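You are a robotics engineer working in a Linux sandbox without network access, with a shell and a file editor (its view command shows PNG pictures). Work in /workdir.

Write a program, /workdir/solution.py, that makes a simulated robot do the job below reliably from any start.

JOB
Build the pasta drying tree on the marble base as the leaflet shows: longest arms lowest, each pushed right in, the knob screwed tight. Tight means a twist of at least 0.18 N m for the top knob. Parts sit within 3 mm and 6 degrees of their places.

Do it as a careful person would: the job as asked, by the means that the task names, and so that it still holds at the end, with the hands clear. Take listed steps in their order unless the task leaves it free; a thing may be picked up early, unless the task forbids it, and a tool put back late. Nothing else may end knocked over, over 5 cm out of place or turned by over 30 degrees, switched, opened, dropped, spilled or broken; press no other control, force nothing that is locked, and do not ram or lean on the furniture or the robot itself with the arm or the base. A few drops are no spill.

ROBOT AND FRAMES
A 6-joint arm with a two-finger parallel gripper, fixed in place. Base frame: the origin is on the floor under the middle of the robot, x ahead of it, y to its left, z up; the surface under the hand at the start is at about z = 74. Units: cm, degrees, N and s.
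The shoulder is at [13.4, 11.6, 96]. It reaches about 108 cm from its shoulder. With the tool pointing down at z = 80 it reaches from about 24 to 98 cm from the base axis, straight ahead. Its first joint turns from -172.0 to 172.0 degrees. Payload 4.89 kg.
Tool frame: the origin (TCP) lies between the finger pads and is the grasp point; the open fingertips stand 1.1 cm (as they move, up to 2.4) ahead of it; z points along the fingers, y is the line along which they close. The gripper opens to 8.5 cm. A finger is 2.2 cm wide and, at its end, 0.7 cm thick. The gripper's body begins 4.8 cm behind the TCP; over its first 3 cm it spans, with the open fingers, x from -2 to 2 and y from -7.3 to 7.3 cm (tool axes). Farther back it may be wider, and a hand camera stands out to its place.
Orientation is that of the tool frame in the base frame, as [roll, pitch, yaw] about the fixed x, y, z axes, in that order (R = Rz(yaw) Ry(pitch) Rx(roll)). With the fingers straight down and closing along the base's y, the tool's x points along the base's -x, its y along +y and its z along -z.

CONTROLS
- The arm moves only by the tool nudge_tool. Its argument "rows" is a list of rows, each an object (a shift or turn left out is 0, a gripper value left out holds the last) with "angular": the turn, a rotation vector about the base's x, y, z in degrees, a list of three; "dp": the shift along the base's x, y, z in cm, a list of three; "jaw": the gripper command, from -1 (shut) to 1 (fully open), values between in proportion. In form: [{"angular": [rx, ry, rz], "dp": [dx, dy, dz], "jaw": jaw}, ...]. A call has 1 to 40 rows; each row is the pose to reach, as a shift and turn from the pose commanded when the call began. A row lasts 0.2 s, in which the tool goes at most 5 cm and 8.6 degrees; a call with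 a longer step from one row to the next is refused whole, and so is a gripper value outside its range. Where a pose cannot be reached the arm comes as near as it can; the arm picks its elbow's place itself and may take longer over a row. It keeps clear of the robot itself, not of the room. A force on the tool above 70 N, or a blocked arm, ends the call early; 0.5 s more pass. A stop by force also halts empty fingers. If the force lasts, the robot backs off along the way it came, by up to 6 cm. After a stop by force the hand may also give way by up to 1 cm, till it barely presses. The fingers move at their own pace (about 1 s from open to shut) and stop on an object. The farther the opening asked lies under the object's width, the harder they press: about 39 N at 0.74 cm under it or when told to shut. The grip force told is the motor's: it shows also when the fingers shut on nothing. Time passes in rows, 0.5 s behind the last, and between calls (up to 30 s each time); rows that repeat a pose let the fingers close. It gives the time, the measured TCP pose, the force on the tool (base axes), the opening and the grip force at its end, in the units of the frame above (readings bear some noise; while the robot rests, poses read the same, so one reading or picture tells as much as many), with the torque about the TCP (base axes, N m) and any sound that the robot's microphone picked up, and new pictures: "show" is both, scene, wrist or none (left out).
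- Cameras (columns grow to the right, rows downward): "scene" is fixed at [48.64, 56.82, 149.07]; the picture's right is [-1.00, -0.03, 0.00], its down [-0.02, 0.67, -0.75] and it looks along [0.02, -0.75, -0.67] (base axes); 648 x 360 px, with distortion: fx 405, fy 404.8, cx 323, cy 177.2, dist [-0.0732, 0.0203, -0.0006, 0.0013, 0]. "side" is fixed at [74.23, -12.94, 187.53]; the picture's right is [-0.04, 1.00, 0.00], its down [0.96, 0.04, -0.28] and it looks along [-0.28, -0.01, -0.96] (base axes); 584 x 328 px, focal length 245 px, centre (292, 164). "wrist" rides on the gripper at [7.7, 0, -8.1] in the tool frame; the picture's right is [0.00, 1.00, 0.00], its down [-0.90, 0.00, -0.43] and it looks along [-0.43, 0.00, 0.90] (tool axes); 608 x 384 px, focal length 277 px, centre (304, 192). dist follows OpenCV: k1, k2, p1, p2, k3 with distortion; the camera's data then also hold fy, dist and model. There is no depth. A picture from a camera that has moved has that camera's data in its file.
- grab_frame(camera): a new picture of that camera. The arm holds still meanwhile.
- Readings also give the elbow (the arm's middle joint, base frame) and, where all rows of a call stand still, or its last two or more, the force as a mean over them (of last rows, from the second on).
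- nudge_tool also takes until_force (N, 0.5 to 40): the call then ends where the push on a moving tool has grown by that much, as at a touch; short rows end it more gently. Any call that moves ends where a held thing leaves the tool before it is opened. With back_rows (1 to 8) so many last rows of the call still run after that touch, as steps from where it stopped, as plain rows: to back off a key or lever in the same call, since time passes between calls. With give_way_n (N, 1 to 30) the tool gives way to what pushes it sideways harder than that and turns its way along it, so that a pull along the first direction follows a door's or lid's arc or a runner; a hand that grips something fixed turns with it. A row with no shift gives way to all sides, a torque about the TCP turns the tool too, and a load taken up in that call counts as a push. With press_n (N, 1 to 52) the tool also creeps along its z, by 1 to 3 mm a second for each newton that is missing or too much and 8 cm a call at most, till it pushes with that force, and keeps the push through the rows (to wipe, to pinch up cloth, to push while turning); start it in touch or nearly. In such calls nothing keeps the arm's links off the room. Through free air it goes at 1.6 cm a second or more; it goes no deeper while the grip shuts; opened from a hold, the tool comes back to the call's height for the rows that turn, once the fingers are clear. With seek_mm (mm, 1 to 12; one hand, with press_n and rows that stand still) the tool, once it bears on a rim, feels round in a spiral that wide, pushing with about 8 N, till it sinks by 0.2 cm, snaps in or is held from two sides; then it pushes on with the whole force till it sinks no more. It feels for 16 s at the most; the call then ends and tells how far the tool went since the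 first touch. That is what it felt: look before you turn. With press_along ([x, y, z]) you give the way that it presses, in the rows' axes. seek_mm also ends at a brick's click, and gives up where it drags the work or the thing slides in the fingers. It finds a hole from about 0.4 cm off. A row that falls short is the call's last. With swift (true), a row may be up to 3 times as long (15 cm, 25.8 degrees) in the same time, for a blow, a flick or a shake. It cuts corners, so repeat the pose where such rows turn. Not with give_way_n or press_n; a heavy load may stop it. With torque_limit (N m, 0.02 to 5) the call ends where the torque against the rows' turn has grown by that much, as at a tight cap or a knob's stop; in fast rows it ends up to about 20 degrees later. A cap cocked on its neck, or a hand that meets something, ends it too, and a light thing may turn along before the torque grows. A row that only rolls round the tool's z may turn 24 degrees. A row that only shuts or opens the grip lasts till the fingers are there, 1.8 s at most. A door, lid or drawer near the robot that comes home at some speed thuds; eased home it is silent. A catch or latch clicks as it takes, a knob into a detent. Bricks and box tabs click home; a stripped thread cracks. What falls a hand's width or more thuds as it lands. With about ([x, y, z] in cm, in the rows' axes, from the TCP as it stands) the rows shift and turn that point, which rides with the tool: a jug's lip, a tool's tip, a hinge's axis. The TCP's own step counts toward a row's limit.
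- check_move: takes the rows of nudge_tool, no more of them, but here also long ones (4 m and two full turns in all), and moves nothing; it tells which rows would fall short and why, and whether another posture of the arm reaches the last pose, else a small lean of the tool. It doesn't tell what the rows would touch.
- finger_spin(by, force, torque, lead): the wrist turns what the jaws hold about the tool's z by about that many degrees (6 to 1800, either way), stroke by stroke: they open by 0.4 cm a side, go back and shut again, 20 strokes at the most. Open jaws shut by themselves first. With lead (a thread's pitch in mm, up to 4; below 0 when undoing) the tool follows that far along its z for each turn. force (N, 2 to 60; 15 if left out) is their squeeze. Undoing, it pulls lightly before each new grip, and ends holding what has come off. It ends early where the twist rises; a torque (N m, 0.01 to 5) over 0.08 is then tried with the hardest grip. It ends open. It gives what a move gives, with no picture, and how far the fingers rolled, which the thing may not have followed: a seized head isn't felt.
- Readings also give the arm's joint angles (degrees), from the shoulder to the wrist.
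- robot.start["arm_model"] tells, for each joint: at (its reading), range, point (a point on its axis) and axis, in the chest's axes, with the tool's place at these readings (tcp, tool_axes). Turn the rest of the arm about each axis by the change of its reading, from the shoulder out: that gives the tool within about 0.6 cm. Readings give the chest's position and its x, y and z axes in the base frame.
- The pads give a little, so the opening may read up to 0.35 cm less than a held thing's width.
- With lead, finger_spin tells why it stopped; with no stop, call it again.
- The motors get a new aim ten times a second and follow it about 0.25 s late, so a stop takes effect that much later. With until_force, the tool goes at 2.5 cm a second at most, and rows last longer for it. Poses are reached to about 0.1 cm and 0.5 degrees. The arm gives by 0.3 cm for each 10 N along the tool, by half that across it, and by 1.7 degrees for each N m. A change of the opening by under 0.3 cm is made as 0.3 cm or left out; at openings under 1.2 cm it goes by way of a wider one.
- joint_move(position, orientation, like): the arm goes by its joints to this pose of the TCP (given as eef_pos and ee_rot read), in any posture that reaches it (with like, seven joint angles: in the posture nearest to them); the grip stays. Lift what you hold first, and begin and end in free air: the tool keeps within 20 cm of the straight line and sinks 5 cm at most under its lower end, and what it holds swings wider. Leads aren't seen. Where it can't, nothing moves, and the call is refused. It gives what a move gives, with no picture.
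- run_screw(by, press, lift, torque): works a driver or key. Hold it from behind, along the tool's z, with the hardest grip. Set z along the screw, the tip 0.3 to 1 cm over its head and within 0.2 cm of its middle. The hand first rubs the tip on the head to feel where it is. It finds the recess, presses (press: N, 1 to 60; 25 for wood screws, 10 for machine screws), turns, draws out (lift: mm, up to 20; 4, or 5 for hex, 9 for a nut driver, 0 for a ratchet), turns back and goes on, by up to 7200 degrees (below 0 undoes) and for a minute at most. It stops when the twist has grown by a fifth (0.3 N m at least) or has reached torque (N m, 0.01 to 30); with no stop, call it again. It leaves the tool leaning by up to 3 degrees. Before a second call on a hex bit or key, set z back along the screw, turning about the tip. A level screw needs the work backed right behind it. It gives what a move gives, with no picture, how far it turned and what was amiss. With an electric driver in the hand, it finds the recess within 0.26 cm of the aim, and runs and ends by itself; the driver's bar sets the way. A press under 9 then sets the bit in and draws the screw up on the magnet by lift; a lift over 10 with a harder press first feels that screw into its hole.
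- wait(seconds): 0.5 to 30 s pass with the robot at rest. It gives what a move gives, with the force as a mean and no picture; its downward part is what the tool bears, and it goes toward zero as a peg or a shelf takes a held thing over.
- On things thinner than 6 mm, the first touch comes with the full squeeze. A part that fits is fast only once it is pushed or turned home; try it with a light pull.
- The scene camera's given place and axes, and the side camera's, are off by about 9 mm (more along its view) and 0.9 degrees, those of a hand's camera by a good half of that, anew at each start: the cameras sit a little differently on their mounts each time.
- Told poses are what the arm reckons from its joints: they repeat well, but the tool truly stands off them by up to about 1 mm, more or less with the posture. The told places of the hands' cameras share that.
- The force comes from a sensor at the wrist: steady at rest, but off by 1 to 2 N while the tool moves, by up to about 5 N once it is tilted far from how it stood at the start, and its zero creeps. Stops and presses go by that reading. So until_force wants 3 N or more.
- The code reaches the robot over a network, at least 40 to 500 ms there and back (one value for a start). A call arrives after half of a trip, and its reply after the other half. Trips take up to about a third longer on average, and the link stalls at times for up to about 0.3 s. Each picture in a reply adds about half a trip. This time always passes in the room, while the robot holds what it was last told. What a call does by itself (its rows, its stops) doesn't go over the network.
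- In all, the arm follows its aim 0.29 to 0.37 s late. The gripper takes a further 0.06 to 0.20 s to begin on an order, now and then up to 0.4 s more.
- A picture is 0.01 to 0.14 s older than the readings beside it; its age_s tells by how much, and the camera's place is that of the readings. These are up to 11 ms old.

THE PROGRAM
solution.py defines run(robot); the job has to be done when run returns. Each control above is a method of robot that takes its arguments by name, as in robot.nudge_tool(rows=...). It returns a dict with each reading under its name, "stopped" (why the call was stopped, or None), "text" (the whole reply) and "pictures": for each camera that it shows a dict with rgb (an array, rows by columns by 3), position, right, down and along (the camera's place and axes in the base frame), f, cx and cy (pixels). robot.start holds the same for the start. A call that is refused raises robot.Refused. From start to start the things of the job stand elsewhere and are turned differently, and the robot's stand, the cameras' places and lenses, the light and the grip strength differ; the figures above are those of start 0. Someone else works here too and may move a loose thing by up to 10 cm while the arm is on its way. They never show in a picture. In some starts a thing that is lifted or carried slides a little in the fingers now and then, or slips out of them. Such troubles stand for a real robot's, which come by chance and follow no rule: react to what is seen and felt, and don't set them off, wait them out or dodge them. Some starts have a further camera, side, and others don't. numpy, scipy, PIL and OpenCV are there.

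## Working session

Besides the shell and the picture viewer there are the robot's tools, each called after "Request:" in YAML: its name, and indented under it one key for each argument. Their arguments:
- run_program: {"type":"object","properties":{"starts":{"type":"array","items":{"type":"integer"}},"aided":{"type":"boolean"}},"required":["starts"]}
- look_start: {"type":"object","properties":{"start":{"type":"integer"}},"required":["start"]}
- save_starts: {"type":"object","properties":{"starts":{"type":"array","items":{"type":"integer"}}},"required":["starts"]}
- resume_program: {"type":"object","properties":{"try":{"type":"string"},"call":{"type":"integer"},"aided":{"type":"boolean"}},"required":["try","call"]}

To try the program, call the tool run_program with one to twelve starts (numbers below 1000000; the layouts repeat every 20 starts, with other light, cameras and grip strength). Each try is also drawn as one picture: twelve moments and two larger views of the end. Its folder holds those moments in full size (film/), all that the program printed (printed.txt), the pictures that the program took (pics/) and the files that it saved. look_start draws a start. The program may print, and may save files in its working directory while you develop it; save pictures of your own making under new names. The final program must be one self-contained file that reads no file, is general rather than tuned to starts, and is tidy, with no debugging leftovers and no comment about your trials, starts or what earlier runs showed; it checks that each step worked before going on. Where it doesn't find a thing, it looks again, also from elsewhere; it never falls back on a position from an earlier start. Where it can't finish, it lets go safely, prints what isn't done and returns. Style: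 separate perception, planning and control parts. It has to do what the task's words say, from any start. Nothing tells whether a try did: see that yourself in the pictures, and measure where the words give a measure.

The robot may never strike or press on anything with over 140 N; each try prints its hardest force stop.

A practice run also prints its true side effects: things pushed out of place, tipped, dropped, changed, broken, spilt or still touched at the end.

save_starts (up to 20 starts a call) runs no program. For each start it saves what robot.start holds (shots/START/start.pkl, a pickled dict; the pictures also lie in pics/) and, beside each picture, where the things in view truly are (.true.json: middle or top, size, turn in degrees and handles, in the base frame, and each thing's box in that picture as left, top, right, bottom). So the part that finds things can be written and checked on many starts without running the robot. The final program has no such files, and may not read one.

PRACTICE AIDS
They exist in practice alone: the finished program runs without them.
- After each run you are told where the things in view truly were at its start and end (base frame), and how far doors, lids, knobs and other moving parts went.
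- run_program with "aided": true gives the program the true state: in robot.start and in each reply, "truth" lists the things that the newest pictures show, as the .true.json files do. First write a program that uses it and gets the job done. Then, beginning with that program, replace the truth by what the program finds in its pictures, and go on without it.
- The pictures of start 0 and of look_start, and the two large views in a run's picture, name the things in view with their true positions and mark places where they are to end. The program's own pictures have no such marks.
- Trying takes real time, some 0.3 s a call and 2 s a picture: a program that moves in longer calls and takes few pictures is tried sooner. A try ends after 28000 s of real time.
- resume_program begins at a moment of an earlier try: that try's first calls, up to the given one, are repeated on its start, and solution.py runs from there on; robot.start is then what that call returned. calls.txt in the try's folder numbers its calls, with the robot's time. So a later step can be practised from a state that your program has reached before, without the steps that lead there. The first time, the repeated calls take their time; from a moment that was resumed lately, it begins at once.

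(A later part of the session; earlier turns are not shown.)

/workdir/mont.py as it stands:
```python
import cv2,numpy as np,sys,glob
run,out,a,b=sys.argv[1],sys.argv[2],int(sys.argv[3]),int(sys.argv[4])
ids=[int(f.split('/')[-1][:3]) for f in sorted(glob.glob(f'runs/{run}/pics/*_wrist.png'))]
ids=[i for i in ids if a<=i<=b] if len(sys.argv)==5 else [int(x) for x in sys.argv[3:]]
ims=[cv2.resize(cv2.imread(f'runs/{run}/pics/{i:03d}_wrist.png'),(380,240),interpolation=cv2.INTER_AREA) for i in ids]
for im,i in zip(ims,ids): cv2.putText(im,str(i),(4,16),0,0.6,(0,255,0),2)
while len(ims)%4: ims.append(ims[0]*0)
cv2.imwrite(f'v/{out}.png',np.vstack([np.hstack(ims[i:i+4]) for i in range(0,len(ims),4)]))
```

View /workdir/v/a.png

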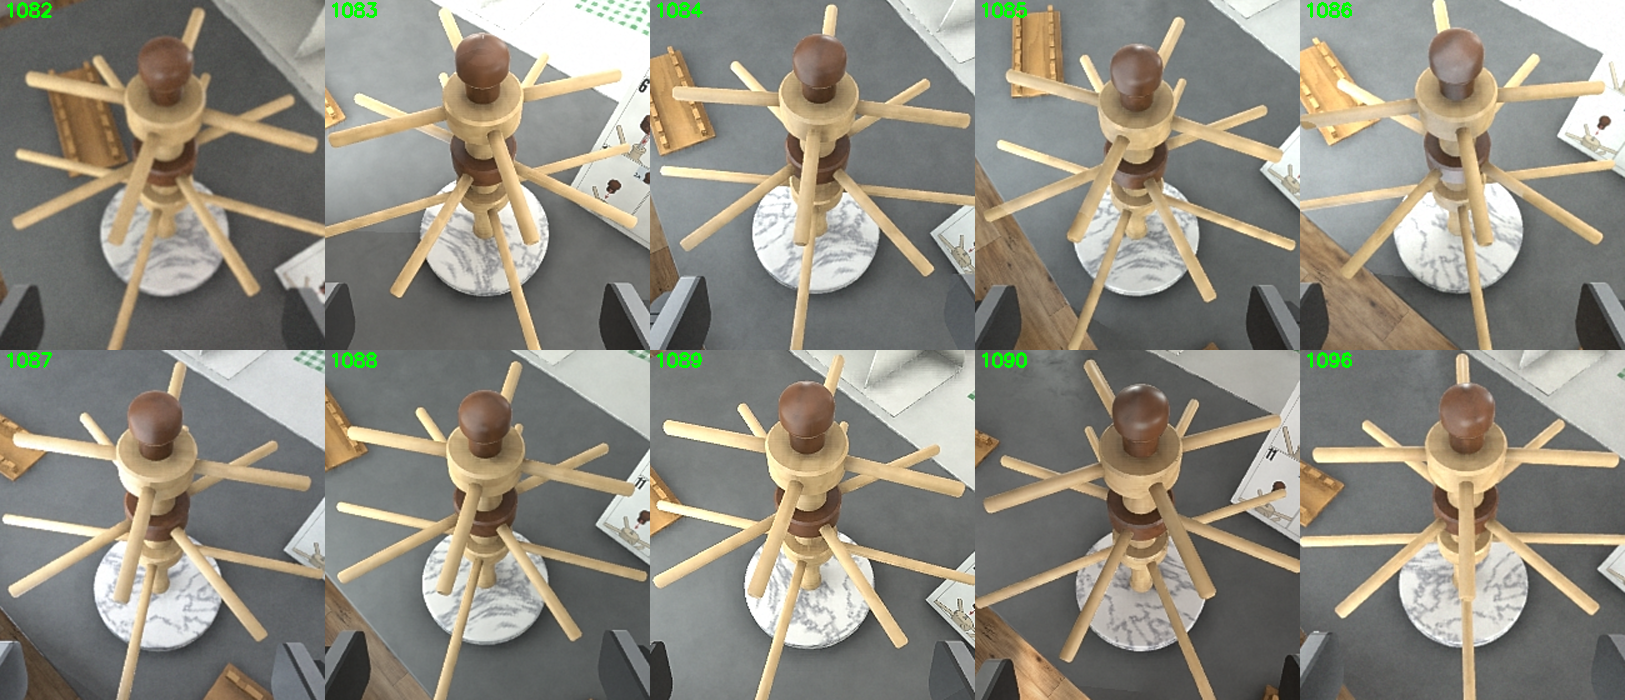

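```bash
cd /workdir; python mont.py 043_start1083 a $(ls runs/043_start1083/pics | grep wrist.png | tail -n 4 | cut -c1-3 | sed 's/^0*//')
```

```text
(no output)
```

View /workdir/v/a.png

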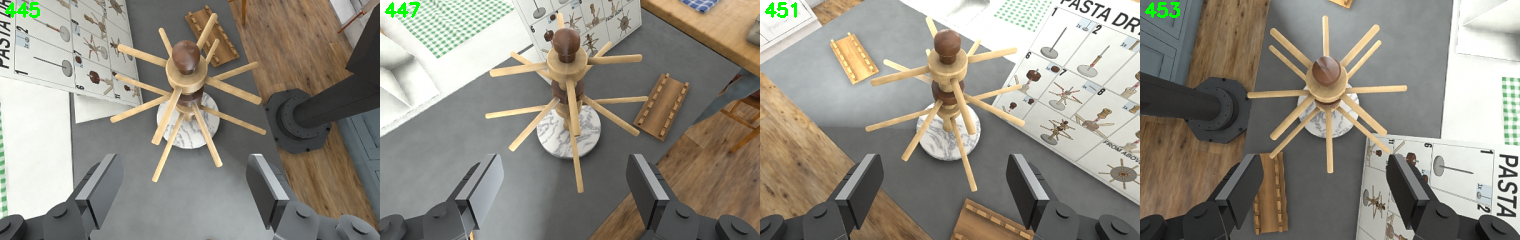

